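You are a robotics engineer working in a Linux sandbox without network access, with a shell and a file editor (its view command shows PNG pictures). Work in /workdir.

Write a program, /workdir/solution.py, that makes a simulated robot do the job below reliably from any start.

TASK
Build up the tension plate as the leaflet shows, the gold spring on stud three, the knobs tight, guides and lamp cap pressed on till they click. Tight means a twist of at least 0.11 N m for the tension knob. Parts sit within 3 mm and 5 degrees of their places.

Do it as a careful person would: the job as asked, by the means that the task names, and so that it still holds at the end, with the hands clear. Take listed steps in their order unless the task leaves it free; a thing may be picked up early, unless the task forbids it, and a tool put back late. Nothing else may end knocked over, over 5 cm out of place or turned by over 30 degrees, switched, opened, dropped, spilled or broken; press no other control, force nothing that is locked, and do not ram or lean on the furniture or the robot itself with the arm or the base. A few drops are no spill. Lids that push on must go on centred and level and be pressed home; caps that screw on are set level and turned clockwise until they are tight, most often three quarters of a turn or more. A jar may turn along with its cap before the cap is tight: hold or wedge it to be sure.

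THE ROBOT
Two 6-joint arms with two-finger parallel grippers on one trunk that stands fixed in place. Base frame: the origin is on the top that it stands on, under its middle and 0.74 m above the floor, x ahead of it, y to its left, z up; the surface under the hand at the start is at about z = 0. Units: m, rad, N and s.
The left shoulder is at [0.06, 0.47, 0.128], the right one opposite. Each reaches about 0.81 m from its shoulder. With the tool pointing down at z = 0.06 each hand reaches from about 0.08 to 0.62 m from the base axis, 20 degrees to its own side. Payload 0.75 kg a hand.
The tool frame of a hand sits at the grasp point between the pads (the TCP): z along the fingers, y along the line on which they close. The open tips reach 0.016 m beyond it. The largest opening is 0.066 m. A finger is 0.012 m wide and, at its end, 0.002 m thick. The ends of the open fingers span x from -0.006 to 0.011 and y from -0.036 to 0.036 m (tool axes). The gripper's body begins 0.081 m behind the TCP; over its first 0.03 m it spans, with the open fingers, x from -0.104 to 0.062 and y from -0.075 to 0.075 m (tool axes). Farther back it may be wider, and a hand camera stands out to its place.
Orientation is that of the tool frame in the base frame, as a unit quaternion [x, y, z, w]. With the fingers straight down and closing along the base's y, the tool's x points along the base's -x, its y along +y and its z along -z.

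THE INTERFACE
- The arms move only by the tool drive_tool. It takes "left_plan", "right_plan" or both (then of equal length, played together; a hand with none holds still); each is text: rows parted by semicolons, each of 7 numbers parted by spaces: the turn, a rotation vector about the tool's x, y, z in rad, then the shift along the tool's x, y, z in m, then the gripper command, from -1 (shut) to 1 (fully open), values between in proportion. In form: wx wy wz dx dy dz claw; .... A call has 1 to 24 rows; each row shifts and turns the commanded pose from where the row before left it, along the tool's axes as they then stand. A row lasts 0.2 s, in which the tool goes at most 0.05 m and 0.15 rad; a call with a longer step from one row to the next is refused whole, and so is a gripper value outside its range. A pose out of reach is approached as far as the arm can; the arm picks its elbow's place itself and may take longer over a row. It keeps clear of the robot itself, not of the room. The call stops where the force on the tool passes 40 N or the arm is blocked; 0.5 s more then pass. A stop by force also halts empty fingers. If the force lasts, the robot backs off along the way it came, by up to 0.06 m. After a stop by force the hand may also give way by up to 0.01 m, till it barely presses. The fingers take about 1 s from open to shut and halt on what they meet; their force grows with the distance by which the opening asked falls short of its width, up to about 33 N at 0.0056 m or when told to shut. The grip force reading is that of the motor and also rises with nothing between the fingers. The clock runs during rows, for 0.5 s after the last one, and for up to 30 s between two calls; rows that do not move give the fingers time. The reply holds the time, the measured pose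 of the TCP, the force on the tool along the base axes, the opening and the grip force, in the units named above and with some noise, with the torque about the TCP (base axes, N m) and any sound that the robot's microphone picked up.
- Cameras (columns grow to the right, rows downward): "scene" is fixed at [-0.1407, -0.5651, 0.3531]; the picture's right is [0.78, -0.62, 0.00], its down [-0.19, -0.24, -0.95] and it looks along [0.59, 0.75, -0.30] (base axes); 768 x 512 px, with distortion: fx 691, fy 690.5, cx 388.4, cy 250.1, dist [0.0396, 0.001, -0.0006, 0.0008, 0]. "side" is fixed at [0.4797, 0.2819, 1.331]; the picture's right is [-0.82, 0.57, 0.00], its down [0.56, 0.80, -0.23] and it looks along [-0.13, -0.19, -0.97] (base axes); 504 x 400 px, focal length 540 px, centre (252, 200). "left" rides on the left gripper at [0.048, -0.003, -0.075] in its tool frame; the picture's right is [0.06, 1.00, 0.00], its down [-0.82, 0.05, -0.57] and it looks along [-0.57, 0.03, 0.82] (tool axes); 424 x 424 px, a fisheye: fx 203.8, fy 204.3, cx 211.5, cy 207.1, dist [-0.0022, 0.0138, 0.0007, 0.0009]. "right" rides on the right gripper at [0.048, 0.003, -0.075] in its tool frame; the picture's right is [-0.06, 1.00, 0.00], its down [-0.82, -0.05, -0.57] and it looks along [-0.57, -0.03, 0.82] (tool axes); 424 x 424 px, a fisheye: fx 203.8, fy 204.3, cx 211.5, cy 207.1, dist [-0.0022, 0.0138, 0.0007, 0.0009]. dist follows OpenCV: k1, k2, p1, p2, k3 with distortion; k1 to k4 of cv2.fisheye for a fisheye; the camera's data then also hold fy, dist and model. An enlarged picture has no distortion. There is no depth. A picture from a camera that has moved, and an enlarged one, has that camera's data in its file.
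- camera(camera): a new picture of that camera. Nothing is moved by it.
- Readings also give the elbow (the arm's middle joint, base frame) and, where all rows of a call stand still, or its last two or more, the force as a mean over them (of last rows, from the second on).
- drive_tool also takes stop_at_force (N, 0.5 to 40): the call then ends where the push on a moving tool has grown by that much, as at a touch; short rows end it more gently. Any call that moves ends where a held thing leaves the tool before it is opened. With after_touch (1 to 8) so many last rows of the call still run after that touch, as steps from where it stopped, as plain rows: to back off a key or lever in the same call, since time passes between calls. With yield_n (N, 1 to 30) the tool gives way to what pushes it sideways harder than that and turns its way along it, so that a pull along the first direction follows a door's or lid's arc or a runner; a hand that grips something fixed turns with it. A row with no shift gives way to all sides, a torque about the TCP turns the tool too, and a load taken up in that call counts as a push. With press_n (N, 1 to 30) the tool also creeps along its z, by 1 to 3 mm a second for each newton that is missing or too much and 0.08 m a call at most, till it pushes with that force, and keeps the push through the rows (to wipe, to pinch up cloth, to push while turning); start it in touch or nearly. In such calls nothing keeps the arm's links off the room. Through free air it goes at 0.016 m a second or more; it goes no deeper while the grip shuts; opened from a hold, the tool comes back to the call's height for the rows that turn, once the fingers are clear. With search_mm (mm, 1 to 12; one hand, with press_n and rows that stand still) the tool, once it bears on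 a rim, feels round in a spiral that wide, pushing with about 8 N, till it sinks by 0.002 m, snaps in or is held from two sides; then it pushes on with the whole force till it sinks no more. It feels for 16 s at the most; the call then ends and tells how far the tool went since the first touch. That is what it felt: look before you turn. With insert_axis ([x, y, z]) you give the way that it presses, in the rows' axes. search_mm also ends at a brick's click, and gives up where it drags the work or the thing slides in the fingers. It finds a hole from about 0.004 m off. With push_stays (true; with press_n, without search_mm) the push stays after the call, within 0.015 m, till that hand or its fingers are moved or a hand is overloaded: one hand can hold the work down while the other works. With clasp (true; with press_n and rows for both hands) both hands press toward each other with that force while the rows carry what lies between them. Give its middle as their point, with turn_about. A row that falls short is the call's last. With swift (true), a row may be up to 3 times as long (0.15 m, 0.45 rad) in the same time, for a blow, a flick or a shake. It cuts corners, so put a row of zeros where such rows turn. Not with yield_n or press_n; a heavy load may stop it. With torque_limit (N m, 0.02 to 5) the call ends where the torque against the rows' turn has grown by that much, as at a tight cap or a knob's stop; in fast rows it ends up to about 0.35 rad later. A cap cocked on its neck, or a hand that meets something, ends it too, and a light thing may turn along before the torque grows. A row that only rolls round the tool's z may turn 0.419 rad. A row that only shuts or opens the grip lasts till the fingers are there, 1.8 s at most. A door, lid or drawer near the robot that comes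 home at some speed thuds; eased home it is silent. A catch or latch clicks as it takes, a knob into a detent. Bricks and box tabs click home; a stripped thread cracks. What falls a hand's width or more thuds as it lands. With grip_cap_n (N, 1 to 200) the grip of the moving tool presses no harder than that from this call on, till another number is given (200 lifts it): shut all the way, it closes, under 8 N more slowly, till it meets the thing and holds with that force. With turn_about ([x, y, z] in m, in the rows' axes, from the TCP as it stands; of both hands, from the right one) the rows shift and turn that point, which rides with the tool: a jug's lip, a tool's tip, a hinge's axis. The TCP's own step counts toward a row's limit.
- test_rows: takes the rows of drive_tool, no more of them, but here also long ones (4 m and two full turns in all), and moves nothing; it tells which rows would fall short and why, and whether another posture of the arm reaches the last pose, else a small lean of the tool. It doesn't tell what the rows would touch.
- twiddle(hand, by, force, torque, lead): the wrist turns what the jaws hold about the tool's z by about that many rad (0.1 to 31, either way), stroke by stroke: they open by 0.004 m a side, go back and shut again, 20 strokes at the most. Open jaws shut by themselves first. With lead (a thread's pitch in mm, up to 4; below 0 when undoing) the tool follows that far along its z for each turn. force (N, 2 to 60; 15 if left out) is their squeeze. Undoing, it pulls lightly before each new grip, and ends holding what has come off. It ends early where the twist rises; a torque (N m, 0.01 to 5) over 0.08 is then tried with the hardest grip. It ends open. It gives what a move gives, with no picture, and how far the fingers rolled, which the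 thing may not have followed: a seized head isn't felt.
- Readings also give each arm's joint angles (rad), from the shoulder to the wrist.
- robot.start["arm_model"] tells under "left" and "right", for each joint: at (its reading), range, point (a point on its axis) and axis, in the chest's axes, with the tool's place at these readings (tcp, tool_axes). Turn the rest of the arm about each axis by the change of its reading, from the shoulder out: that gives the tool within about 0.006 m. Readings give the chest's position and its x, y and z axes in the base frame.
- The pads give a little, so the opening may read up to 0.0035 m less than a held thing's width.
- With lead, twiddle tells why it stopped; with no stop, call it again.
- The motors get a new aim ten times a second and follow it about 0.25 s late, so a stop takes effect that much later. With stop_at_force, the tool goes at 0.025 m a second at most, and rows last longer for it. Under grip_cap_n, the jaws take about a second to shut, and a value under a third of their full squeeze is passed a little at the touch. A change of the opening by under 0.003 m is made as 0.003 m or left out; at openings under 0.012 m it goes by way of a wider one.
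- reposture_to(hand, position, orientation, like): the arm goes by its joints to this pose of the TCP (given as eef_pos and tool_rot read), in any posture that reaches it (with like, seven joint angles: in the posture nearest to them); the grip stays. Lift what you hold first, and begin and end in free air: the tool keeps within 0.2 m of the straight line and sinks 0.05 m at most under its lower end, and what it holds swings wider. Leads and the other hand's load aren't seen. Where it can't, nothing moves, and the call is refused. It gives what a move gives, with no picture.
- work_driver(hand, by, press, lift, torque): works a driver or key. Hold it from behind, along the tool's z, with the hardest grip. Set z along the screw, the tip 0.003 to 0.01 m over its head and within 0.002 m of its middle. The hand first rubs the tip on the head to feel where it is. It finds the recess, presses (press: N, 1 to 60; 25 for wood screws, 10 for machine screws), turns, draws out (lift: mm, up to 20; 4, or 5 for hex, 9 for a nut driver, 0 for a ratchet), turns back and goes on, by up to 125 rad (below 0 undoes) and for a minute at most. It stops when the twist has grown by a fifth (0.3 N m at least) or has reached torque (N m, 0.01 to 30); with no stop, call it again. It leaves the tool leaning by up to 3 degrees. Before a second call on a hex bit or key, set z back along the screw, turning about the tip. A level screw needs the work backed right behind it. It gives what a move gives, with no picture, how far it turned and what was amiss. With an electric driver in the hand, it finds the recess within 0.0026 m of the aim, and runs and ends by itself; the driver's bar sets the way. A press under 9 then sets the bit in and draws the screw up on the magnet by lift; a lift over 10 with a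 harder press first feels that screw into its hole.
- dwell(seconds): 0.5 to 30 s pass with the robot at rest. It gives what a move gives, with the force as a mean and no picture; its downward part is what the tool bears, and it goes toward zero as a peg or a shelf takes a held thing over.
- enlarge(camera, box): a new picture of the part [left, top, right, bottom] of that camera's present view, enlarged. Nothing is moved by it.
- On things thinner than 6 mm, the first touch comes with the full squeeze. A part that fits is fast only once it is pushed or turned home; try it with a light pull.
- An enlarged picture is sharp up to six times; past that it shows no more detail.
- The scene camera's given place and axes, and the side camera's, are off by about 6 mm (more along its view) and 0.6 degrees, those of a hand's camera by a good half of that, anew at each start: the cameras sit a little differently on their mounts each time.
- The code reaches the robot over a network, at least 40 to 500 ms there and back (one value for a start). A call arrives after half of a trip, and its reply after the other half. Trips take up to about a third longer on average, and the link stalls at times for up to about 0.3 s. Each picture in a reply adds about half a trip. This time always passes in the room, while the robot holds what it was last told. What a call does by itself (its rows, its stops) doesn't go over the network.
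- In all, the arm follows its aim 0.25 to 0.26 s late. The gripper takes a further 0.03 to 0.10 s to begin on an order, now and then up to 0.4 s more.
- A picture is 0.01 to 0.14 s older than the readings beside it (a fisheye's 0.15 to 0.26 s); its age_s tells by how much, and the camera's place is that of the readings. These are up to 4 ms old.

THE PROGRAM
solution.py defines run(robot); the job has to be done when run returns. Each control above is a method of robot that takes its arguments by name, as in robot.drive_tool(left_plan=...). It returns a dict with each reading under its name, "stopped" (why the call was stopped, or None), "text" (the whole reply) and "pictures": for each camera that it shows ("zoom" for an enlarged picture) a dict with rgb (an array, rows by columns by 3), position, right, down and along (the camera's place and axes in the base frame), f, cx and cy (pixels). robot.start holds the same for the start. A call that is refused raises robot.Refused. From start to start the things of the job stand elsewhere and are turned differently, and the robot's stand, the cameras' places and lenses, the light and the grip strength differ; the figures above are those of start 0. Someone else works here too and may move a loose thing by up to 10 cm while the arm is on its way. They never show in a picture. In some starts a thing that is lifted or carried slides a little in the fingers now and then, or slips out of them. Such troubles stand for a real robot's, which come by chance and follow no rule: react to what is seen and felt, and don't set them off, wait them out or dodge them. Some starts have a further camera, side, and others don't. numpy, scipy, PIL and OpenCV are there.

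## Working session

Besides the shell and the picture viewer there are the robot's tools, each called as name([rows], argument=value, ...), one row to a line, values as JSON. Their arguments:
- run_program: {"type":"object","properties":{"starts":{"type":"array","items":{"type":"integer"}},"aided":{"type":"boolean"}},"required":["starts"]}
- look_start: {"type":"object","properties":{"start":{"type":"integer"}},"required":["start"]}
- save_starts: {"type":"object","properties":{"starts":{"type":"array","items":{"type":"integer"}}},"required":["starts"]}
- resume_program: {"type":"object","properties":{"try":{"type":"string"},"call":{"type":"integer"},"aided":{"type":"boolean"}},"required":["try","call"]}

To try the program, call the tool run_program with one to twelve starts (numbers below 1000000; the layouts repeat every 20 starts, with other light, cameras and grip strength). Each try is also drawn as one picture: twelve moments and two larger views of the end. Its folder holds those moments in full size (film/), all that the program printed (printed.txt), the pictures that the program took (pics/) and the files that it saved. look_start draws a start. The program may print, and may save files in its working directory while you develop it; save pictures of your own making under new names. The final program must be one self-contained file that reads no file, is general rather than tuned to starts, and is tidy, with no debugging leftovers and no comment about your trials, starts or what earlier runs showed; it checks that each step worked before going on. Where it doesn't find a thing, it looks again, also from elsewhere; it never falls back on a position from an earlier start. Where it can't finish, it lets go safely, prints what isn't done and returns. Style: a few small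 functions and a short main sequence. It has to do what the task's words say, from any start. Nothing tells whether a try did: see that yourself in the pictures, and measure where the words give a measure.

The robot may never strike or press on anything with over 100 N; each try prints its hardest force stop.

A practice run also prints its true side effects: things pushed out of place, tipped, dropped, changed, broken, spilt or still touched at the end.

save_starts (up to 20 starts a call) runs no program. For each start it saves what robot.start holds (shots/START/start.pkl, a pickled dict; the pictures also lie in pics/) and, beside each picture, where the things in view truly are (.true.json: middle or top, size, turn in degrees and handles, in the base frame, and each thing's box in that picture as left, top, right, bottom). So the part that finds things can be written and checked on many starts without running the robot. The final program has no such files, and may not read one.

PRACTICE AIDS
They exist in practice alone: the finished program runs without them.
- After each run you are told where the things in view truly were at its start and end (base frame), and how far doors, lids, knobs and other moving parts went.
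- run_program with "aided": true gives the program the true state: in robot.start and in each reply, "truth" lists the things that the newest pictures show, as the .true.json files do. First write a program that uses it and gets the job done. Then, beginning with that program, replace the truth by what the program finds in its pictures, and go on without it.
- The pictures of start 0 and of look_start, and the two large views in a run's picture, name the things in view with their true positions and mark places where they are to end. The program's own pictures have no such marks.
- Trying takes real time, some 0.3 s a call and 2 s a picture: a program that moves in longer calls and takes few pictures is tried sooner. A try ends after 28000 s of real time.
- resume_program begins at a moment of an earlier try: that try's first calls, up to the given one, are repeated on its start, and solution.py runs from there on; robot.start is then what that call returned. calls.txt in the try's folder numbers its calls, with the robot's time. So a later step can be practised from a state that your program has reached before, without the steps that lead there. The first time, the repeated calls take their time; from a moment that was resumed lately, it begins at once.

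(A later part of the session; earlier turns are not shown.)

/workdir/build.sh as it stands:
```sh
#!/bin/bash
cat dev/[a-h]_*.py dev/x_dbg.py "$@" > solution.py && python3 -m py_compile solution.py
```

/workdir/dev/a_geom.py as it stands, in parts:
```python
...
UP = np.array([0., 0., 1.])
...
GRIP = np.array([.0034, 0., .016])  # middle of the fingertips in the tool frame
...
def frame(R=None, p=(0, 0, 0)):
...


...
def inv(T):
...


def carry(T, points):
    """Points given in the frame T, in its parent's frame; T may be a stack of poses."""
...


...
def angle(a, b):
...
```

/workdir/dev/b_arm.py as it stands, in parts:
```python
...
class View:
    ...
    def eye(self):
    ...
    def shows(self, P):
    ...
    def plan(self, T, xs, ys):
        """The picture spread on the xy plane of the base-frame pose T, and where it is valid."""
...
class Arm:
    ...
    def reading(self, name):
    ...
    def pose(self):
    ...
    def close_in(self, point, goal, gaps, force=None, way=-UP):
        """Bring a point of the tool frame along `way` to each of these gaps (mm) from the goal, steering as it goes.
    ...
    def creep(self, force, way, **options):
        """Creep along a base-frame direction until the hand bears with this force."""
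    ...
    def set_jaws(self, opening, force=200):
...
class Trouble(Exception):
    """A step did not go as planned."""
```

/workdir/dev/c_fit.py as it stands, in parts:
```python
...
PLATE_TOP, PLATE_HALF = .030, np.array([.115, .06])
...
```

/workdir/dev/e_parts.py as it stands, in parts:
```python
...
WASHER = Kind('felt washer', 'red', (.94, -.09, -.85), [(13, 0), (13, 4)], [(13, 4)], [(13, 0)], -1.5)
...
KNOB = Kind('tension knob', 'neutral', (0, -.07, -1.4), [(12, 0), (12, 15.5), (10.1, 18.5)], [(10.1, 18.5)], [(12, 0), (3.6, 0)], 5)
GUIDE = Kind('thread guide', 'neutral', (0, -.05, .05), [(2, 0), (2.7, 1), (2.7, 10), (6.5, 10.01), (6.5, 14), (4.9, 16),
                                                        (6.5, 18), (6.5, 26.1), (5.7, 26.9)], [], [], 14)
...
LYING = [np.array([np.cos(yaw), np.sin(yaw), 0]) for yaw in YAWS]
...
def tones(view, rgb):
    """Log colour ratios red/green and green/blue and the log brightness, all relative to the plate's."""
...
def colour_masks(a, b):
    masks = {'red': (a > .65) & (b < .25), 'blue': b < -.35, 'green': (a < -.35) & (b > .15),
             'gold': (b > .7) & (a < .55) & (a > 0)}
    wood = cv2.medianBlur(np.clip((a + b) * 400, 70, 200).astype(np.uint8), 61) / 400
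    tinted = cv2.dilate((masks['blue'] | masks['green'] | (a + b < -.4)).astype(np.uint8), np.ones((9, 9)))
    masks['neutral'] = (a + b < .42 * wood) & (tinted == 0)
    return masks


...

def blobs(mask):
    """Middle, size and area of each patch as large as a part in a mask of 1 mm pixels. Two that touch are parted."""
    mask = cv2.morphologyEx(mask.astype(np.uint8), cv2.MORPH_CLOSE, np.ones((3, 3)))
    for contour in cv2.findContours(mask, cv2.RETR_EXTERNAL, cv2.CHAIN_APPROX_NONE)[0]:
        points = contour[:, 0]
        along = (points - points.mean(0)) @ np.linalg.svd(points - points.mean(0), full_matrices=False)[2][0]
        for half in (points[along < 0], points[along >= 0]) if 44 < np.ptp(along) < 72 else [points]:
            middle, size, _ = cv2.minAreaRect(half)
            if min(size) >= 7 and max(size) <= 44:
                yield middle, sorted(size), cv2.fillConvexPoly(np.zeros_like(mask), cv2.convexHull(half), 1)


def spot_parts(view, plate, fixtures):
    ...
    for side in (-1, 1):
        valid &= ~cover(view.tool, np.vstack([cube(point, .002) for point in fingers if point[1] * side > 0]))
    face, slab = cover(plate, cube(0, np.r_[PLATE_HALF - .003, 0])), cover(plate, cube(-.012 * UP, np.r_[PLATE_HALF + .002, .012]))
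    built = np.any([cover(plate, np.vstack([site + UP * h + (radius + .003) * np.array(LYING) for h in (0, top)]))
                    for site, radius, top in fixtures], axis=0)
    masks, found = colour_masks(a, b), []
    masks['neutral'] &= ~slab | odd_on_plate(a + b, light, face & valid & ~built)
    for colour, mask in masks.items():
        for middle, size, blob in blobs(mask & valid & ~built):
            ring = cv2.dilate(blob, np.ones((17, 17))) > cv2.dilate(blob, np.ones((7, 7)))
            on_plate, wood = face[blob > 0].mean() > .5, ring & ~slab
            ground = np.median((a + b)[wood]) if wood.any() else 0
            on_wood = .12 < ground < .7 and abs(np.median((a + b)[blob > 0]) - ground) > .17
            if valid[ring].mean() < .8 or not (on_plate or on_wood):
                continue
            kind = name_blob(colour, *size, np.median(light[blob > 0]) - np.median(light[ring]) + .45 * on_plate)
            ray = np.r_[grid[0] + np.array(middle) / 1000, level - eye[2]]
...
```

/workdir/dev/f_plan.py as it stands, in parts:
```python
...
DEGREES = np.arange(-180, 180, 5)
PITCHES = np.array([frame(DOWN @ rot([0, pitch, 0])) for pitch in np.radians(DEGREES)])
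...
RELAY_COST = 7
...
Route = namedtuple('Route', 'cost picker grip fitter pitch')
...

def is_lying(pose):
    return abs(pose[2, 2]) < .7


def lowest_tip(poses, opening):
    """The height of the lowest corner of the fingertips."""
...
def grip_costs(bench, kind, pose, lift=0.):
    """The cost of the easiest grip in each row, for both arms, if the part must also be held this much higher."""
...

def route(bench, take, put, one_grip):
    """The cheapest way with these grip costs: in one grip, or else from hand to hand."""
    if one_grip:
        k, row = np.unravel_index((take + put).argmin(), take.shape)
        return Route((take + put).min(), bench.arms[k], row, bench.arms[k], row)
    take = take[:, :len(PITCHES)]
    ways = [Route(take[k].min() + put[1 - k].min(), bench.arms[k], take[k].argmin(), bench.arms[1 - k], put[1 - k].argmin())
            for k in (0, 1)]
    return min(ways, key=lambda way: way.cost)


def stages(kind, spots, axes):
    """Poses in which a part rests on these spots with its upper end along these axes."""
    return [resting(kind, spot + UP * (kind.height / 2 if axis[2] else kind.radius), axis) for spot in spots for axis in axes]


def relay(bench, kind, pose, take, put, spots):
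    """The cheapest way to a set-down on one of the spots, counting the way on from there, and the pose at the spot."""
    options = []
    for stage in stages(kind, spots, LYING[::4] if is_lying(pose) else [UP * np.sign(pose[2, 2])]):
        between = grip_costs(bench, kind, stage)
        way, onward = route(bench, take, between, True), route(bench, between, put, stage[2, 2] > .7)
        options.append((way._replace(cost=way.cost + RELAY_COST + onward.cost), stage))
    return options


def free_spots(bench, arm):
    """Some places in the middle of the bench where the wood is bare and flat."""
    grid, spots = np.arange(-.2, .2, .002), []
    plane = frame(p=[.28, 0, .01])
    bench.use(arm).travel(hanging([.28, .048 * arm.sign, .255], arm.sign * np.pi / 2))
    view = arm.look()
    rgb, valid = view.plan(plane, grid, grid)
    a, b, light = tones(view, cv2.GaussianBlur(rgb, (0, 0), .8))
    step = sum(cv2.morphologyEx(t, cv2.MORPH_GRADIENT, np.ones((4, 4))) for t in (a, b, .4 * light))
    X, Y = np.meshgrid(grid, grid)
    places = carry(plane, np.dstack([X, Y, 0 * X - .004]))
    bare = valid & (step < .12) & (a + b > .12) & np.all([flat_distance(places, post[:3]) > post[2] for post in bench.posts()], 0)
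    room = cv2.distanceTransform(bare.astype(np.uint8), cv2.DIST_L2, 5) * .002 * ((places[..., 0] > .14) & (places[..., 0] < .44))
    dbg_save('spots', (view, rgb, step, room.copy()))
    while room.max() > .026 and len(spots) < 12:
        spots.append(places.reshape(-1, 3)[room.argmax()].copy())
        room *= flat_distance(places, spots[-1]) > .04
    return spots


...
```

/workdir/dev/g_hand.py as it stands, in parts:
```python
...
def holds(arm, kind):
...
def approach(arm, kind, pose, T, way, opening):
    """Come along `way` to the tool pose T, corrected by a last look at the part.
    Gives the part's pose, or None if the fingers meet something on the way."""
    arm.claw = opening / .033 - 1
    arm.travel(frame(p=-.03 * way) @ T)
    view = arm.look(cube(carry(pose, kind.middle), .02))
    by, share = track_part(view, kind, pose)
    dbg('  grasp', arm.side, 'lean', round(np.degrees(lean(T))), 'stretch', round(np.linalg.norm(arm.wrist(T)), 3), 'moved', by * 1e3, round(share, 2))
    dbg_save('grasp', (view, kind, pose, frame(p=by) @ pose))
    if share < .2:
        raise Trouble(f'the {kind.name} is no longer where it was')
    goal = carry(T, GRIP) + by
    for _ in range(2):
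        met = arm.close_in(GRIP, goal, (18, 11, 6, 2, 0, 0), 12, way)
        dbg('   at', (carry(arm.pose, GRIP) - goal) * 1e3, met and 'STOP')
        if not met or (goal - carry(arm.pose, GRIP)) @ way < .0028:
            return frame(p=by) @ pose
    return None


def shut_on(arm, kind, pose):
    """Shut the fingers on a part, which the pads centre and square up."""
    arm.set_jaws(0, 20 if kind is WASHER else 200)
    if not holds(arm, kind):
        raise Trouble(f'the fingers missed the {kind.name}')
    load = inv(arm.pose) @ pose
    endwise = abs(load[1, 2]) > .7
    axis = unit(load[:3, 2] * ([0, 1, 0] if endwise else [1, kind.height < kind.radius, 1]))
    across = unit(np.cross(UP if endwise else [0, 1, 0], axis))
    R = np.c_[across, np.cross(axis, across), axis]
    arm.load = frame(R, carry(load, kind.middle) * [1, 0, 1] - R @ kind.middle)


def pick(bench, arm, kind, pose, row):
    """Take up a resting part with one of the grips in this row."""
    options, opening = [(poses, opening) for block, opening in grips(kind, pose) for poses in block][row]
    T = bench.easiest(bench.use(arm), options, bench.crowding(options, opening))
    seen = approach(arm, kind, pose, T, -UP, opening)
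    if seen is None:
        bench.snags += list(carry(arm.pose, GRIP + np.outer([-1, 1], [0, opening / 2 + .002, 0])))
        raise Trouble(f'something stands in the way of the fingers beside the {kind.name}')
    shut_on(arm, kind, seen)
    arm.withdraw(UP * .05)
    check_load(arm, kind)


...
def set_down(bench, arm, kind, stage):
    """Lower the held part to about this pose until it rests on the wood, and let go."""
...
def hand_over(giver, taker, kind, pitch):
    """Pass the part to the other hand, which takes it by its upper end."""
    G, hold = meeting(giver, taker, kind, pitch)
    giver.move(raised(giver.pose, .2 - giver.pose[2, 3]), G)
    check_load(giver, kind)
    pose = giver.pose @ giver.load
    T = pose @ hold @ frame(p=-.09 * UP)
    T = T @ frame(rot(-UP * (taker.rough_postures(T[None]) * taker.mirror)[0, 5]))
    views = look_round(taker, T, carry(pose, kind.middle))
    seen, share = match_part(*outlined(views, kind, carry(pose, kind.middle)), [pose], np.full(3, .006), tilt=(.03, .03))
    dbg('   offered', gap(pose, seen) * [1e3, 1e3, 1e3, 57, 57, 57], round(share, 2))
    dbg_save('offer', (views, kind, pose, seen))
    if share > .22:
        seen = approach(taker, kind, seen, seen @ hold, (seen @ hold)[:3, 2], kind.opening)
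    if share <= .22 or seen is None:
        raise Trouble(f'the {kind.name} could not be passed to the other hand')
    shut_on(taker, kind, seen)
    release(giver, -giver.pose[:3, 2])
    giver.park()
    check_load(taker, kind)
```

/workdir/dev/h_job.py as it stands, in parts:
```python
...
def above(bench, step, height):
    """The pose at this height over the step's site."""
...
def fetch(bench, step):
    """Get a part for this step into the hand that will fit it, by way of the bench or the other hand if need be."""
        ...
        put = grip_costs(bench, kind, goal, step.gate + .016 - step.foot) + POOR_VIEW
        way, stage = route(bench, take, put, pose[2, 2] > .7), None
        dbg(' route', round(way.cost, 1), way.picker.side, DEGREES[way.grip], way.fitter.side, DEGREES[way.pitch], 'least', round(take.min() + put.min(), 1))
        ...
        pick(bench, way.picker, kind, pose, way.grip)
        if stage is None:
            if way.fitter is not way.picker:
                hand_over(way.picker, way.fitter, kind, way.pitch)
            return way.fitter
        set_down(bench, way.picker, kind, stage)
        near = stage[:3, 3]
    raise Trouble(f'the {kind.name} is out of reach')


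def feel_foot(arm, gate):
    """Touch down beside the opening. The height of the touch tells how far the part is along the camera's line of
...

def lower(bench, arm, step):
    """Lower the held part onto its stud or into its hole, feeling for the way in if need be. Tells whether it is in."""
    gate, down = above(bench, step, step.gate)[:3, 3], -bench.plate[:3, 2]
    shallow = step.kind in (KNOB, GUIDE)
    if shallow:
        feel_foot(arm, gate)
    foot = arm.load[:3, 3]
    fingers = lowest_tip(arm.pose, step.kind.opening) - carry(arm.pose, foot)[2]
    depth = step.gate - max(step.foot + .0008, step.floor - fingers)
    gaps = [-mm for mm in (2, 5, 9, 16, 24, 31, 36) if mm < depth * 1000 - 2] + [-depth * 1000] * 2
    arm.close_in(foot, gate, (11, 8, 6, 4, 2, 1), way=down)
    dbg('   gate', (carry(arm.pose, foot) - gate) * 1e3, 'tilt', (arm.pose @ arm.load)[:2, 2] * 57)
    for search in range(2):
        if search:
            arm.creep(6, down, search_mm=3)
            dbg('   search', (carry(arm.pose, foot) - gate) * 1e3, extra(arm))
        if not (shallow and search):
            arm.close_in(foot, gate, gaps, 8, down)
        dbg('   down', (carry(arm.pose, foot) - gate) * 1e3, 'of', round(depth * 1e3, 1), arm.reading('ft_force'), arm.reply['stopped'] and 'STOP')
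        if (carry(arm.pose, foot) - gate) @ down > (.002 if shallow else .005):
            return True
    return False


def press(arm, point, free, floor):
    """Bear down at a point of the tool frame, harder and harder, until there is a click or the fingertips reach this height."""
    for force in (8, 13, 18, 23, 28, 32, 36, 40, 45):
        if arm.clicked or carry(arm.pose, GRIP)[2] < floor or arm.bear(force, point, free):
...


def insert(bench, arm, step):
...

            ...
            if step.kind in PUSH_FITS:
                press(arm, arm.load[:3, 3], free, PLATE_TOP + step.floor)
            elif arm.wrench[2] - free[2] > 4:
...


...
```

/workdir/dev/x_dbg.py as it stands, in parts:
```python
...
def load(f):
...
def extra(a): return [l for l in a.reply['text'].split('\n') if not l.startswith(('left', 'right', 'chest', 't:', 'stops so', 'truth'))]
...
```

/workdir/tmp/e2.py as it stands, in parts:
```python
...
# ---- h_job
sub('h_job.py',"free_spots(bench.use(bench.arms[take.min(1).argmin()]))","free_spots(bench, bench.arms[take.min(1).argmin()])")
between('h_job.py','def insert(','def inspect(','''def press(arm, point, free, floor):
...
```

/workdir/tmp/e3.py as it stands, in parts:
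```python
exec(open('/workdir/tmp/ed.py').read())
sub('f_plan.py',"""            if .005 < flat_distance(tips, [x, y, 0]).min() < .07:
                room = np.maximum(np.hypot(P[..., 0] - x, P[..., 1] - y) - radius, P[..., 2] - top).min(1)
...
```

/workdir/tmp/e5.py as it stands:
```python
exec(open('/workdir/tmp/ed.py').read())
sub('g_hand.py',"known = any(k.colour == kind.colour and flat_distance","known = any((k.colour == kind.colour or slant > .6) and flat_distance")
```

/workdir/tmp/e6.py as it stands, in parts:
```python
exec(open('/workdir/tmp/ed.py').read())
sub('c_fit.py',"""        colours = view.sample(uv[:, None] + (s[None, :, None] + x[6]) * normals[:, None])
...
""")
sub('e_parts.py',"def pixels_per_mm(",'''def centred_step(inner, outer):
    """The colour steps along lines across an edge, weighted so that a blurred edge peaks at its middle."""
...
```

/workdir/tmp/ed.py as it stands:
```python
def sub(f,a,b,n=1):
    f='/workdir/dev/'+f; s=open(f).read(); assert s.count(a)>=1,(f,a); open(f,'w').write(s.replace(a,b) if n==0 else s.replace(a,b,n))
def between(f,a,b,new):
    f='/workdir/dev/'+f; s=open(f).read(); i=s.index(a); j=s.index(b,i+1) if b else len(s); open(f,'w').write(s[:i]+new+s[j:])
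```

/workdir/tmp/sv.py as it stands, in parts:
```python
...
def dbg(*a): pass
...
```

```bash
cd /workdir && cp -r dev tmp/dev_bak6 && cat > tmp/e7.py <<'EOF'
exec(open('/workdir/tmp/ed.py').read())
# A
sub('g_hand.py', "(goal - carry(arm.pose, GRIP)) @ way < .0028:", "(goal - carry(arm.pose, GRIP)) @ way < .0028 - min(kind.hold, 0):")
sub('g_hand.py', '''    """Shut the fingers on a part, which the pads centre and square up."""
    arm.set_jaws(0, 20 if kind is WASHER else 200)
    if not holds(arm, kind):
        raise Trouble(f'the fingers missed the {kind.name}')
''', '''    """Shut the fingers on a part, which the pads centre and square up. Tells whether they hold it."""
    arm.set_jaws(0, 20 if kind is WASHER else 200)
    if not holds(arm, kind):
        return False
''')
sub('g_hand.py', '''    arm.load = frame(R, carry(load, kind.middle) * [1, 0, 1] - R @ kind.middle)
''', '''    arm.load = frame(R, carry(load, kind.middle) * [1, 0, 1] - R @ kind.middle)
    return True
''')
sub('g_hand.py', '''    if seen is None:
        bench.snags += list(carry(arm.pose, GRIP + np.outer([-1, 1], [0, opening / 2 + .002, 0])))
        raise Trouble(f'something stands in the way of the fingers beside the {kind.name}')
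    shut_on(arm, kind, seen)
''', '''    if seen is None or not shut_on(arm, kind, seen):
        bench.snags += list(carry(arm.pose, GRIP + np.outer([-1, 1], [0, opening / 2 + .002, 0])) + .002 * UP)
        raise Trouble(f'the fingers did not get round the {kind.name}')
''')
sub('g_hand.py', '''    if share <= .22 or seen is None:
        raise Trouble(f'the {kind.name} could not be passed to the other hand')
    shut_on(taker, kind, seen)
''', '''    if share <= .22 or seen is None or not shut_on(taker, kind, seen):
        raise Trouble(f'the {kind.name} could not be passed to the other hand')
''')
# B
between('h_job.py', "def lower(", "def press(", '''def lower(bench, arm, step):
    """Lower the held part onto its stud or into its hole, feeling for the way in if need be. Tells whether it is in."""
    def is_in():
        dbg('   down', (carry(arm.pose, foot) - gate) * 1e3, 'of', round(depth * 1e3, 1), arm.reading('ft_force'), extra(arm))
        return (carry(arm.pose, foot) - gate) @ down > (.002 if shallow else .005)

    gate, down = above(bench, step, step.gate)[:3, 3], -bench.plate[:3, 2]
    shallow = step.kind in (KNOB, GUIDE)
    if shallow:
        feel_foot(arm, gate)
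    foot = arm.load[:3, 3]
    fingers = lowest_tip(arm.pose, step.kind.opening) - carry(arm.pose, foot)[2]
    depth = step.gate - max(step.foot + .0008, step.floor - fingers)
    gaps = [-mm for mm in (2, 5, 9, 16, 24, 31, 36) if mm < depth * 1000 - 2] + [-depth * 1000] * 2
    arm.close_in(foot, gate, (11, 8, 6, 4, 2, 1), way=down)
    dbg('   gate', (carry(arm.pose, foot) - gate) * 1e3, 'tilt', (arm.pose @ arm.load)[:2, 2] * 57)
    arm.close_in(foot, gate, gaps, 8, down)
    for search in ({}, {'search_mm': 3}):
        if is_in():
            return True
        arm.creep(6, down, **search)
        if not shallow:
            arm.close_in(foot, gate, gaps, 8, down)
    return is_in()


''')
# C
sub('h_job.py', "press(arm, arm.load[:3, 3], free, PLATE_TOP + step.floor)", "press(arm, arm.load[:3, 3], free, above(bench, step, step.floor)[2, 3])")
# D
between('f_plan.py', "def route(", "def stages(", '''def route(bench, kind, take, put, one_grip):
    """The cheapest way with these grip costs: in one grip, or else from hand to hand, for which the two grips must
    differ in pitch so much that the fingers get past each other."""
    if one_grip:
        k, row = np.unravel_index((take + put).argmin(), take.shape)
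        return Route((take + put).min(), bench.arms[k], row, bench.arms[k], row)
    spare = np.abs(DEGREES)[:, None] - (78 + 2.4 * np.abs(DEGREES) if kind.wide else 70)
    cost = take[:, :len(PITCHES), None] + np.where(spare < 0, np.inf, np.maximum(15 - spare, 0) / 5) + put[::-1, None]
    k, grip, pitch = np.unravel_index(cost.argmin(), cost.shape)
    return Route(cost.min(), bench.arms[k], grip, bench.arms[1 - k], pitch)


''')
between('f_plan.py', "def relay(", "def free_spots(", '''def relay(bench, kind, pose, take, put, spots):
    """The ways to a set-down on each of the spots, their costs counting the way on from there, with the pose at the spot."""
    options, axes = [], LYING[::4] if is_lying(pose) else [UP * np.sign(pose[2, 2])]
    for stage in stages(kind, spots, axes + [UP] * (kind.wide and not is_upright(pose))):
        between = grip_costs(bench, kind, stage)
        way = route(bench, kind, take, between, is_upright(pose) == is_upright(stage))
        onward = route(bench, kind, between, put, is_upright(stage))
        options.append((way._replace(cost=way.cost + RELAY_COST + onward.cost), stage))
    return options


''')
sub('f_plan.py', '''def is_lying(pose):''', '''def is_upright(pose):
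    return bool(pose[2, 2] >= .7)


def is_lying(pose):''')
sub('h_job.py', "route(bench, take, put, pose[2, 2] > .7), None", "route(bench, kind, take, put, is_upright(pose)), None")
sub('h_job.py', '''        if stage is None:
            if way.fitter is not way.picker:
                hand_over(way.picker, way.fitter, kind, way.pitch)
            return way.fitter
        set_down(bench, way.picker, kind, stage)
''', '''        if way.fitter is not way.picker:
            hand_over(way.picker, way.fitter, kind, way.pitch)
        if stage is None:
            return way.fitter
        set_down(bench, way.fitter, kind, stage)
''')
EOF
python3 tmp/e7.py && ./build.sh && cat tmp/sv.py tmp/lib.py tmp/s3.py
```

```text
# compare surveys with truth: sv.py RUNGLOB  -> missed parts drawn to tmp/o.png
exec(open('tmp/lib.py').read())
def dbg(*a): pass
NAMES=('felt washer','tension disc','spring seat','spring','tension knob','thread guide','lamp cap')
ims=[];tot=[0,0,0]; seenmiss=set()
for run in sorted(glob.glob('runs/'+sys.argv[1])):
    if not os.path.exists(run+'/seen.pkl'): continue
    L=pickle.load(open(run+'/log.pkl','rb')); S=load(run+'/seen.pkl')
    for n,tag,d in S:
        if tag!='survey': continue
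        views,plate,fix,trays=d; T=[]
        for m,name,kw,r in L:
            if n-45<m<=n and name=='camera':
                tr=r.get('truth',[]); tr=tr['things'] if isinstance(tr,dict) else tr
                for t in tr:
                    if t['name'] in NAMES and not any(np.linalg.norm(np.subtract(t['centre'],u['centre']))<.003 for u in T): T.append(t)
        b=Bench.__new__(Bench); b.plate=plate; b.trays=trays; b.fixtures=lambda:fix; note_parts(b,views)
        sites=[carry(plate,s) for s,r,h in fix if r>.005]
        T=[t for t in T if not any(flat_distance(t['centre'],s)<.008 for s in sites)]
        used=set()
        for t in T:
            c=np.array(t['centre']); col={'felt washer':('red',),'tension disc':('blue',),'lamp cap':('green',),'spring':('neutral','gold')}.get(t['name'],('neutral',))
            m=[(flat_distance(c,p),i,k) for i,(k,p) in enumerate(b.loose) if k.colour in col and flat_distance(c,p)<.02]
            tot[0]+=1
            if m: used.add(min(m)[1])
            ok=m and min(m)[0]<.014 and min(m)[2].name.split()[-1]==t['name'].split()[-1]
            if not ok:
                tot[1]+=not m; key=(run,t['name'],*(c*100).round())
                print(run[5:],n,t['name'],c*1e3,'tilt',t['tilt'],'->',(min(m)[2].name,round(min(m)[0]*1e3)) if m else 'MISSED')
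                if key in seenmiss or (m and len(sys.argv)<3): continue
                seenmiss.add(key)
                vs=sorted([v for v in views if v.shows(carry(inv(v.eye),c))],key=lambda v:angle(c-v.eye[:3,3],-UP))[:3]
                for v in (vs+vs[:1]*3)[:3]:
                    g=np.arange(-.04,.04,.0005); im=np.clip(v.plan(frame(p=c),g,g)[0][...,::-1],0,255).astype(np.uint8).copy()
                    cv2.putText(im,f'{run[14:]} {n} {t["name"].split()[-1]} {angle(c-v.eye[:3,3],-UP):.2f}',(2,12),0,.4,(0,0,255),1); ims.append(im)
        extra_=[(k.name.split()[-1],*(p[:2]*1e3).round().astype(int).tolist()) for i,(k,p) in enumerate(b.loose) if i not in used]
        tot[2]+=len(extra_)
        if extra_ and os.environ.get('X'): print('   extra',run[5:],n,extra_)
print('parts, missed, extra',tot)
if ims:
    k=len(ims); ims+=[ims[0]*0]*9; cv2.imwrite('tmp/o.png',np.vstack([np.hstack(ims[i:i+9]) for i in range(0,k,9)]))
import sys,glob; sys.path+=['/workdir/tmp']
for _f in sorted(glob.glob('/workdir/dev/[a-h]_*.py'))+['/workdir/dev/x_dbg.py']: exec(compile(open(_f).read(),_f,'exec'))
from mont import mont
def bgr(v): return v.lens['rgb'][...,::-1].copy()
def dots(im,uv,c,r=1):
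    for u in np.clip(uv,-999,1999): cv2.circle(im,(int(round(u[0]*8)),int(round(u[1]*8))),int(r*8),c,-1,cv2.LINE_AA,3)
def fix_white(D):
    for a in D['arms']:
        if hasattr(a,'white'): continue
        cs=[]
        for v in D['views']:
            if v.arm is not a: continue
            r,ok=v.plan(D['cal'].plate,np.arange(-.1,.1,.005),np.arange(-.05,.05,.005)); ok&=r.max(2)>90
            if ok.sum()>100: cs.append(np.median(r[ok],0))
        a.white=np.median(cs,0)
# usage: s3.py dir:lo-hi[:tags] ...   draws saved views
exec(open('tmp/lib.py').read())
ims=[]; W=int(os.environ.get('W',320))
def draw(view,kind,poses,n):
    im=bgr(view)
    for P,c in zip(poses,((0,255,0),)):
        T=inv(view.eye)@P
        pts,_=kind.edges(inv(T)[:3,3]); dots(im,project(view.lens,carry(T,pts[::2])),c,.9)
    im=cv2.resize(im,(W,W),interpolation=cv2.INTER_AREA); cv2.putText(im,str(n),(5,16),0,.5,(0,255,255),1); ims.append(im)
for a in sys.argv[1:]:
    a=a.split(':'); S=load(glob.glob(f'runs/{a[0]}/seen.pkl' if '_' in a[0] else f'runs/*_start{a[0]}/seen.pkl')[-1]); lo,hi=map(int,a[1].split('-'))
    for n,tag,d in S:
        if not lo<=n<=hi or (len(a)>2 and tag not in a[2]): continue
        name=f'{a[0]} {n} {tag}'
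        if tag in('offer','inspect','measure'):
            for v in d[0]: draw(v,d[1],d[3:],name)
        if tag=='unseen':
            for v in d[0]: draw(v,d[1],[],name)
        if tag in('grasp','load'): draw(d[0],d[1],d[3:],name)
c=min(1280//W,len(ims))
cv2.imwrite('tmp/o.png',np.vstack([np.hstack([i for i in (ims+[ims[0]*0]*8)[k:k+c]]) for k in range(0,len(ims),c)]))
```

```bash
cd /workdir && cat > tmp/e8.py <<'EOF'
exec(open('/workdir/tmp/ed.py').read())
sub('e_parts.py', "def blobs(mask):", "def blobs(mask, thinnest):")
sub('e_parts.py', "if min(size) >= 7 and max(size) <= 44:", "if min(size) >= thinnest and max(size) <= 44:")
sub('e_parts.py', "in blobs(mask & valid & ~built):", "in blobs(mask & valid & ~built, 2 if colour in ('red', 'blue') else 7):")
EOF
python3 tmp/e8.py && time X=1 python3 tmp/sv.py '031_*' | cut -c1-250 | tail -40
```

```text
   extra 031_start0 95 [('guide', 200, -56), ('disc', 344, 274), ('spring', 352, -73), ('guide', 169, -100), ('guide', 230, -18), ('washer', 274, 273), ('disc', 342, 396), ('cap', 205, -149), ('spring', 350, -196), ('seat', 415, 275), ('washer', 272,
   extra 031_start0 165 [('guide', 170, -101), ('cap', 206, -149), ('guide', 229, -15), ('knob', 422, -194)]
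031_start0 266 felt washer [231.  45.  18.] tilt 90 -> MISSED
   extra 031_start0 266 [('guide', 229, -17), ('guide', 169, -100), ('cap', 206, -149), ('knob', 423, -194)]
031_start0 372 felt washer [231.  45.  18.] tilt 90 -> MISSED
   extra 031_start0 372 [('guide', 170, -100), ('cap', 205, -150), ('guide', 229, -16), ('seat', 241, -331), ('knob', 422, -195), ('seat', 485, -568)]
031_start0 483 felt washer [231.  45.  18.] tilt 90 -> MISSED
   extra 031_start0 483 [('guide', 169, -101), ('cap', 205, -149), ('guide', 229, -16), ('knob', 422, -194)]
031_start0 598 felt washer [231.  45.  18.] tilt 90 -> MISSED
   extra 031_start0 598 [('guide', 230, -17), ('guide', 170, -100), ('cap', 206, -150), ('knob', 423, -192)]
031_start0 734 felt washer [231.  45.  18.] tilt 90 -> MISSED
   extra 031_start0 734 [('guide', 170, -101), ('cap', 206, -149), ('guide', 229, -17), ('seat', 240, -330), ('knob', 422, -192)]
031_start0 797 felt washer [231.  45.  18.] tilt 90 -> MISSED
   extra 031_start0 797 [('guide', 169, -101), ('cap', 206, -149), ('guide', 229, -16), ('knob', 422, -192)]
031_start0 1011 felt washer [231.  45.  18.] tilt 90 -> MISSED
   extra 031_start0 1011 [('guide', 238, -15), ('guide', 170, -100), ('cap', 206, -149), ('knob', 422, -192)]
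031_start0 1157 felt washer [231.  45.  18.] tilt 90 -> MISSED
   extra 031_start0 1157 [('cap', 232, -122), ('guide', 170, -101), ('seat', 240, -331), ('knob', 421, -192), ('knob', 486, -569)]
   extra 031_start3 91 [('guide', 196, -258), ('washer', 255, 233), ('washer', 253, 294), ('spring', 346, -298), ('washer', 257, 171), ('seat', 396, 237), ('seat', 394, 300), ('knob', 415, -231), ('cap', 380, 25), ('knob', 418, -295), ('spring', 342,
   extra 031_start3 156 [('guide', 195, -258), ('knob', 418, -294), ('cap', 381, 25), ('guide', 413, -11)]
   extra 031_start3 240 [('guide', 195, -259), ('cap', 380, 25), ('knob', 417, -296), ('guide', 413, -11), ('seat', 433, -405)]
   extra 031_start3 358 [('guide', 195, -259), ('cap', 380, 25), ('knob', 418, -294), ('guide', 414, -10)]
   extra 031_start3 463 [('guide', 195, -258), ('knob', 418, -295), ('cap', 380, 25), ('guide', 413, -11)]
   extra 031_start3 572 [('guide', 195, -259), ('cap', 380, 25), ('knob', 417, -295), ('guide', 413, -11), ('seat', 433, -404)]
   extra 031_start3 703 [('guide', 195, -259), ('cap', 380, 25), ('knob', 417, -295), ('guide', 413, -11)]
   extra 031_start3 887 [('guide', 194, -258), ('spring', 328, 44), ('knob', 417, -295), ('cap', 508, -45)]
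   extra 031_start3 1028 [('spring', 328, 42), ('guide', 195, -259), ('cap', 372, 79), ('knob', 417, -295), ('seat', 431, -401)]
parts, missed, extra [210, 8, 113]
real	0m25.755s
user	0m24.892s
sys	0m2.173s
```

```bash
cd /workdir && cat > tmp/w7.py <<'EOF'
exec(open('tmp/lib.py').read())
def dbg(*a): pass
S=load('runs/031_start0/seen.pkl'); c=np.array([.231,.045,.018])
for n,tag,d in S:
    if tag!='survey' or n not in (266,372): continue
    views,plate,fix,trays=d
    vs=sorted([v for v in views if v.shows(carry(inv(v.eye),c))],key=lambda v:angle(c-v.eye[:3,3],-UP))[:3]
    for v in vs:
        g=np.arange(-.03,.03,.001); rgb,_=v.plan(frame(p=[*c[:2],.02]),g,g); a,b,l=tones(v,rgb)
        print(n, round(angle(c-v.eye[:3,3],-UP),2), 'a max',a.max().round(2),'b there',b.ravel()[a.argmax()].round(2),'wood',np.median(a).round(2),np.median(b).round(2), [(th,int(((a-b)>th).sum())) for th in (.3,.4,.5,.6)], ((a>.65)&(b<.25)).sum())
EOF
python3 tmp/w7.py
```

```text
266 0.17 a max 0.78 b there -0.02 wood 0.12 0.17 [(0.3, 134), (0.4, 106), (0.5, 82), (0.6, 58)] 41
266 0.19 a max 0.79 b there -0.05 wood 0.12 0.18 [(0.3, 127), (0.4, 99), (0.5, 79), (0.6, 54)] 36
266 0.33 a max 0.73 b there -0.05 wood 0.12 0.17 [(0.3, 196), (0.4, 153), (0.5, 114), (0.6, 71)] 37
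372 0.13 a max 0.78 b there 0.04 wood 0.12 0.18 [(0.3, 94), (0.4, 68), (0.5, 46), (0.6, 24)] 28
372 0.25 a max 0.8 b there -0.04 wood 0.12 0.17 [(0.3, 165), (0.4, 131), (0.5, 97), (0.6, 62)] 40
372 0.4 a max 0.8 b there -0.09 wood 0.12 0.16 [(0.3, 229), (0.4, 185), (0.5, 148), (0.6, 97)] 54
```

```bash
cd /workdir && cat > tmp/e8.py <<'EOF'
exec(open('/workdir/tmp/ed.py').read())
sub('e_parts.py', "'red': (a > .65) & (b < .25)", "'red': (a > .4) & (a - b > .45) & (b < .25)")
EOF
python3 tmp/e8.py && python3 tmp/sv.py '031_*' | cut -c1-250 | tail -10; cat tmp/w2.py; ./build.sh
```

```text
parts, missed, extra [210, 0, 113]
exec(open('tmp/lib.py').read())
import json
def dbg(*a): pass
def truth(s):
    T={}
    for f in glob.glob(f'shots/{s%20}/pics/*.true.json'):
        for t in json.load(open(f))['things']: T[(t['name'],*t['centre'])]=t
    return [t for t in T.values() if max(t['size'])<.04]
ims=[];labs=[]
for run in sorted(glob.glob('runs/030_*')):
    S=load(run+'/seen.pkl'); V=[d for n,t,d in S if t=='sweep']
    if not V: continue
    st=sorted(glob.glob(run+'/state*.pkl'),key=lambda f:int(f.split('state')[1][:-4]))
    b=load(st[0]); b.done=[]; b.snags=[]; note_parts(b,V[0]); tr=truth(int(run.split('start')[1]))
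    allp=[(v,p) for v in V[0] for p in spot_parts(v,b.plate,b.fixtures())]
    errs=[]
    for k,p in b.loose:
        d=[flat_distance(p,t['centre']) for t in tr if t['name'].split()[-1]==k.name.split()[-1]]
        if min(d,default=1)<.015: errs.append(min(d)); continue
        v,part=min(allp,key=lambda x:np.linalg.norm(x[1][1]-p))
        n=sum(flat_distance(x[1][1],p)<.012 for x in allp)
        if n>2 and k in (GUIDE,CAP,KNOB) and abs(p[1])<.45 and p[2]<.03: continue
        g=np.arange(-.04,.04,.0005); rgb,_=v.plan(frame(p=p),g,g)
        ims.append(np.clip(rgb[...,::-1],0,255).astype(np.uint8).copy()); labs.append(f'{run[-3:]} {k.name.split()[-1]} n{n} s{part[2]:.2f}')
    print(run,len(tr),len(errs),np.percentile(errs,[50,90,100])*1e3)
print(len(ims))
for i,l in zip(ims,labs): cv2.putText(i,l,(2,12),0,.4,(0,0,255),1)
ims+= [ims[0]*0]*9
cv2.imwrite('tmp/o.png',np.vstack([np.hstack(ims[i:i+9]) for i in range(0,len(labs),9)]))
v=V[0][3]; im=bgr(v); f=finger_points(.066,(-.002,.01,.02,.035,.055)); dots(im,project(v.lens,carry(inv(v.arm.mount),f)),(0,255,0),2); cv2.imwrite('tmp/a.png',cv2.resize(im,None,fx=1.5,fy=1.5))
```

run_program(starts=[200,203,208,209,211,215,216,219,205,210,212,218])

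```text
start 200: the program crashed; ended at 928 s after 526 calls; force stops 0; side effects: none; picture: runs/032_start200/film.png
truly, at the start (base frame, m): tension plate middle [0.388, 0.13, 0.039], turned -6.0 degrees; felt washer middle [0.273, 0.394, 0.027], turned 0.0 degrees; tension disc middle [0.343, 0.395, 0.029], turned 0.0 degrees; spring seat middle [0.413, 0.395, 0.029], turned 0.0 degrees; spring middle [0.346, -0.199, 0.03], turned 0.0 degrees; felt washer middle [0.273, 0.332, 0.027], turned 0.0 degrees; tension disc middle [0.343, 0.333, 0.029], turned 0.0 degrees; spring seat middle [0.413, 0.333, 0.029], turned 0.0 degrees; spring middle [0.346, -0.075, 0.03], turned 0.0 degrees; felt washer middle [0.274, 0.27, 0.027], turned 0.0 degrees; tension disc middle [0.344, 0.271, 0.029], turned 0.0 degrees; spring seat middle [0.414, 0.271, 0.029], turned 0.0 degrees; spring middle [0.346, -0.137, 0.03], turned 0.0 degrees; tension knob middle [0.416, -0.075, 0.031], turned 0.0 degrees; thread guide middle [0.199, -0.057, 0.013], turned -2.0 degrees; tension knob middle [0.416, -0.137, 0.031], turned 0.0 degrees
truly, at the end (base frame, m): tension plate middle [0.388, 0.13, 0.039], turned -6.0 degrees; felt washer middle [0.444, 0.143, 0.032], turned 23.0 degrees; tension disc middle [0.444, 0.143, 0.038], turned 25.0 degrees; spring seat middle [0.444, 0.142, 0.046], turned -78.0 degrees; spring middle [0.346, -0.197, 0.03], turned 1.0 degrees; felt washer middle [0.378, 0.15, 0.032], turned 85.0 degrees; tension disc middle [0.379, 0.15, 0.038], turned -140.0 degrees; spring seat middle [0.379, 0.15, 0.046], turned 55.0 degrees; spring middle [0.312, 0.155, 0.053], turned -26.0 degrees; felt washer middle [0.313, 0.156, 0.032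], turned -140.0 degrees; tension disc middle [0.313, 0.157, 0.038], turned -143.0 degrees; spring seat middle [0.313, 0.156, 0.046], turned -126.0 degrees; spring middle [0.345, -0.135, 0.03], turned 1.0 degrees; tension knob middle [0.414, -0.073, 0.031], turned 1.0 degrees; thread guide middle [0.199, -0.059, 0.013], turned -92.0 degrees; tension knob middle [0.415, -0.135, 0.031], turned 1.0 degrees
done: felt washer on stud 1
done: felt washer on stud 2
done: felt washer on stud 3
done: tension disc on stud 1
done: tension disc on stud 2
done: tension disc on stud 3
done: spring seat on stud 1
done: spring seat on stud 2
done: spring seat on stud 3
done: silver spring on stud 1
Traceback (most recent call last):
  File "solution.py", line 1755, in run
    while steps and persist(robot, steps[0].name, 8, lambda again: carry_out(bench, steps[0], again)):
                    ~~~~~~~^^^^^^^^^^^^^^^^^^^^^^^^^^^^^^^^^^^^^^^^^^^^^^^^^^^^^^^^^^^^^^^^^^^^^^^^^^
  File "solution.py", line 1743, in persist
    action(attempt > 0)
    ~~~~~~^^^^^^^^^^^^^
  File "solution.py", line 1755, in <lambda>
    while steps and persist(robot, steps[0].name, 8, lambda again: carry_out(bench, steps[0], again)):
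                                                                   ~~~~~~~~~^^^^^^^^^^^^^^^^^^^^^^^^
  File "solution.py", line 1704, in carry_out
    insert(bench, arm or fetch(bench, step), step)
                         ~~~~~^^^^^^^^^^^^^
  File "solution.py", line 1470, in fetch
    way, stage = min([(way, None)] + relay(bench, kind, pose, take, put, spots), key=lambda option: option[0].cost)
                                     ~~~~~^^^^^^^^^^^^^^^^^^^^^^^^^^^^^^^^^^^^^
  File "solution.py", line 1161, in relay
    for stage in stages(kind, spots, axes + [UP] * (kind.wide and not is_upright(pose))):
                                            ~~~~~^~~~~~~~~~~~~~~~~~~~~~~~~~~~~~~~~~~~~~
TypeError: can't multiply sequence by non-int of type 'numpy.bool'

start 203: the program ran to its end; ended at 3704 s after 1955 calls; force stops 0; side effects: none; picture: runs/032_start203/film.png
truly, at the start (base frame, m): tension plate middle [0.202, 0.036, 0.037], turned 176.0 degrees; felt washer middle [0.252, 0.293, 0.027], turned 2.0 degrees; tension disc middle [0.322, 0.295, 0.029], turned 2.0 degrees; spring seat middle [0.392, 0.297, 0.029], turned 2.0 degrees; spring middle [0.339, -0.299, 0.03], turned 2.0 degrees; felt washer middle [0.254, 0.231, 0.027], turned 2.0 degrees; tension disc middle [0.324, 0.233, 0.029], turned 2.0 degrees; spring seat middle [0.394, 0.235, 0.029], turned 2.0 degrees; spring middle [0.335, -0.175, 0.03], turned 2.0 degrees; felt washer middle [0.255, 0.169, 0.027], turned 2.0 degrees; tension disc middle [0.325, 0.171, 0.029], turned 2.0 degrees; spring seat middle [0.395, 0.173, 0.029], turned 2.0 degrees; spring middle [0.337, -0.237, 0.03], turned 2.0 degrees; tension knob middle [0.405, -0.173, 0.031], turned 2.0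 degrees; thread guide middle [0.199, -0.16, 0.013], turned -103.0 degrees; tension knob middle [0.407, -0.235, 0.031], turned 2.0 degrees
truly, at the end (base frame, m): tension plate middle [0.201, 0.036, 0.037], turned 177.0 degrees; felt washer middle [0.147, 0.02, 0.03], turned -150.0 degrees; tension disc middle [0.146, 0.021, 0.036], turned -140.0 degrees; spring seat middle [0.147, 0.02, 0.044], turned -138.0 degrees; spring middle [0.212, 0.019, 0.052], turned -31.0 degrees; felt washer middle [0.212, 0.017, 0.031], turned -103.0 degrees; tension disc middle [0.212, 0.017, 0.037], turned -123.0 degrees; spring seat middle [0.212, 0.018, 0.045], turned -121.0 degrees; spring middle [0.279, 0.015, 0.053], turned 44.0 degrees; felt washer middle [0.279, 0.015, 0.032], turned 45.0 degrees; tension disc middle [0.278, 0.015, 0.038], turned -33.0 degrees; spring seat middle [0.279, 0.015, 0.046], turned -47.0 degrees; spring middle [0.146, 0.021, 0.051], turned -136.0 degrees; tension knob middle [0.278, 0.015, 0.071], turned 25.0 degrees; thread guide middle [0.197, -0.16, 0.013], turned 177.0 degrees; tension knob middle [0.212, 0.018, 0.07], turned 70.0 degrees
done: felt washer on stud 1
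done: felt washer on stud 2
done: felt washer on stud 3
done: tension disc on stud 1
done: tension disc on stud 2
done: tension disc on stud 3
done: spring seat on stud 1
done: spring seat on stud 2
done: spring seat on stud 3
done: silver spring on stud 1
done: silver spring on stud 2
done: gold spring on stud 3
done: tension knob on stud 1
done: tension knob on stud 2
tension knob on stud 3: the tension knob is not in its place
tension knob on stud 3: no tension knob was found
tension knob on stud 3: the tension knob is out of reach
tension knob on stud 3: no tension knob was found
tension knob on stud 3: no tension knob was found
tension knob on stud 3: no tension knob was found
tension knob on stud 3: no tension knob was found
tension knob on stud 3: no tension knob was found
NOT DONE: tension knob on stud 3
NOT DONE: thread guide in hole 1
NOT DONE: thread guide in hole 2
NOT DONE: thread guide in hole 3
NOT DONE: lamp cap

start 208: the program crashed; ended at 1167 s after 579 calls; force stops 0; side effects: none; picture: runs/032_start208/film.png
truly, at the start (base frame, m): tension plate middle [0.378, 0.013, 0.039], turned 72.0 degrees; felt washer middle [0.279, 0.316, 0.027], turned 0.0 degrees; tension disc middle [0.349, 0.316, 0.029], turned 0.0 degrees; spring seat middle [0.419, 0.317, 0.029], turned 0.0 degrees; spring middle [0.351, -0.278, 0.03], turned 0.0 degrees; felt washer middle [0.279, 0.254, 0.027], turned 0.0 degrees; tension disc middle [0.349, 0.254, 0.029], turned 0.0 degrees; spring seat middle [0.419, 0.255, 0.029], turned 0.0 degrees; spring middle [0.351, -0.154, 0.03], turned 0.0 degrees; felt washer middle [0.279, 0.192, 0.027], turned 0.0 degrees; tension disc middle [0.349, 0.192, 0.029], turned 0.0 degrees; spring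 seat middle [0.419, 0.193, 0.029], turned 0.0 degrees; spring middle [0.351, -0.216, 0.03], turned 0.0 degrees; tension knob middle [0.421, -0.153, 0.031], turned 0.0 degrees; thread guide middle [0.239, -0.342, 0.006], turned -78.0 degrees; tension knob middle [0.421, -0.215, 0.031], turned 0.0 degrees
truly, at the end (base frame, m): tension plate middle [0.379, 0.013, 0.039], turned 72.0 degrees; felt washer middle [0.378, 0.07, 0.032], turned 28.0 degrees; tension disc middle [0.378, 0.07, 0.038], turned 28.0 degrees; spring seat middle [0.377, 0.07, 0.046], turned -17.0 degrees; spring middle [0.357, 0.008, 0.053], turned -1.0 degrees; felt washer middle [0.358, 0.007, 0.032], turned -33.0 degrees; tension disc middle [0.358, 0.007, 0.038], turned -78.0 degrees; spring seat middle [0.357, 0.007, 0.046], turned -33.0 degrees; spring middle [0.336, -0.056, 0.053], turned 162.0 degrees; felt washer middle [0.338, -0.056, 0.032], turned -53.0 degrees; tension disc middle [0.338, -0.056, 0.038], turned -66.0 degrees; spring seat middle [0.338, -0.056, 0.046], turned -30.0 degrees; spring middle [0.35, -0.217, 0.03], turned 0.0 degrees; tension knob middle [0.42, -0.155, 0.031], turned 0.0 degrees; thread guide middle [0.239, -0.342, 0.006], turned -78.0 degrees; tension knob middle [0.42, -0.217, 0.031], turned 0.0 degrees
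done: felt washer on stud 1
done: felt washer on stud 2
done: felt washer on stud 3
done: tension disc on stud 1
done: tension disc on stud 2
done: tension disc on stud 3
done: spring seat on stud 1
done: spring seat on stud 2
done: spring seat on stud 3
done: silver spring on stud 1
done: silver spring on stud 2
Traceback (most recent call last):
  File "solution.py", line 1755, in run
    while steps and persist(robot, steps[0].name, 8, lambda again: carry_out(bench, steps[0], again)):
                    ~~~~~~~^^^^^^^^^^^^^^^^^^^^^^^^^^^^^^^^^^^^^^^^^^^^^^^^^^^^^^^^^^^^^^^^^^^^^^^^^^
  File "solution.py", line 1743, in persist
    action(attempt > 0)
    ~~~~~~^^^^^^^^^^^^^
  File "solution.py", line 1755, in <lambda>
    while steps and persist(robot, steps[0].name, 8, lambda again: carry_out(bench, steps[0], again)):
                                                                   ~~~~~~~~~^^^^^^^^^^^^^^^^^^^^^^^^
  File "solution.py", line 1704, in carry_out
    insert(bench, arm or fetch(bench, step), step)
                         ~~~~~^^^^^^^^^^^^^
  File "solution.py", line 1470, in fetch
    way, stage = min([(way, None)] + relay(bench, kind, pose, take, put, spots), key=lambda option: option[0].cost)
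                                     ~~~~~^^^^^^^^^^^^^^^^^^^^^^^^^^^^^^^^^^^^^
  File "solution.py", line 1161, in relay
    for stage in stages(kind, spots, axes + [UP] * (kind.wide and not is_upright(pose))):
                                            ~~~~~^~~~~~~~~~~~~~~~~~~~~~~~~~~~~~~~~~~~~~
TypeError: can't multiply sequence by non-int of type 'numpy.bool'

start 209: the program crashed; ended at 1126 s after 547 calls; force stops 0; side effects: none; picture: runs/032_start209/film.png
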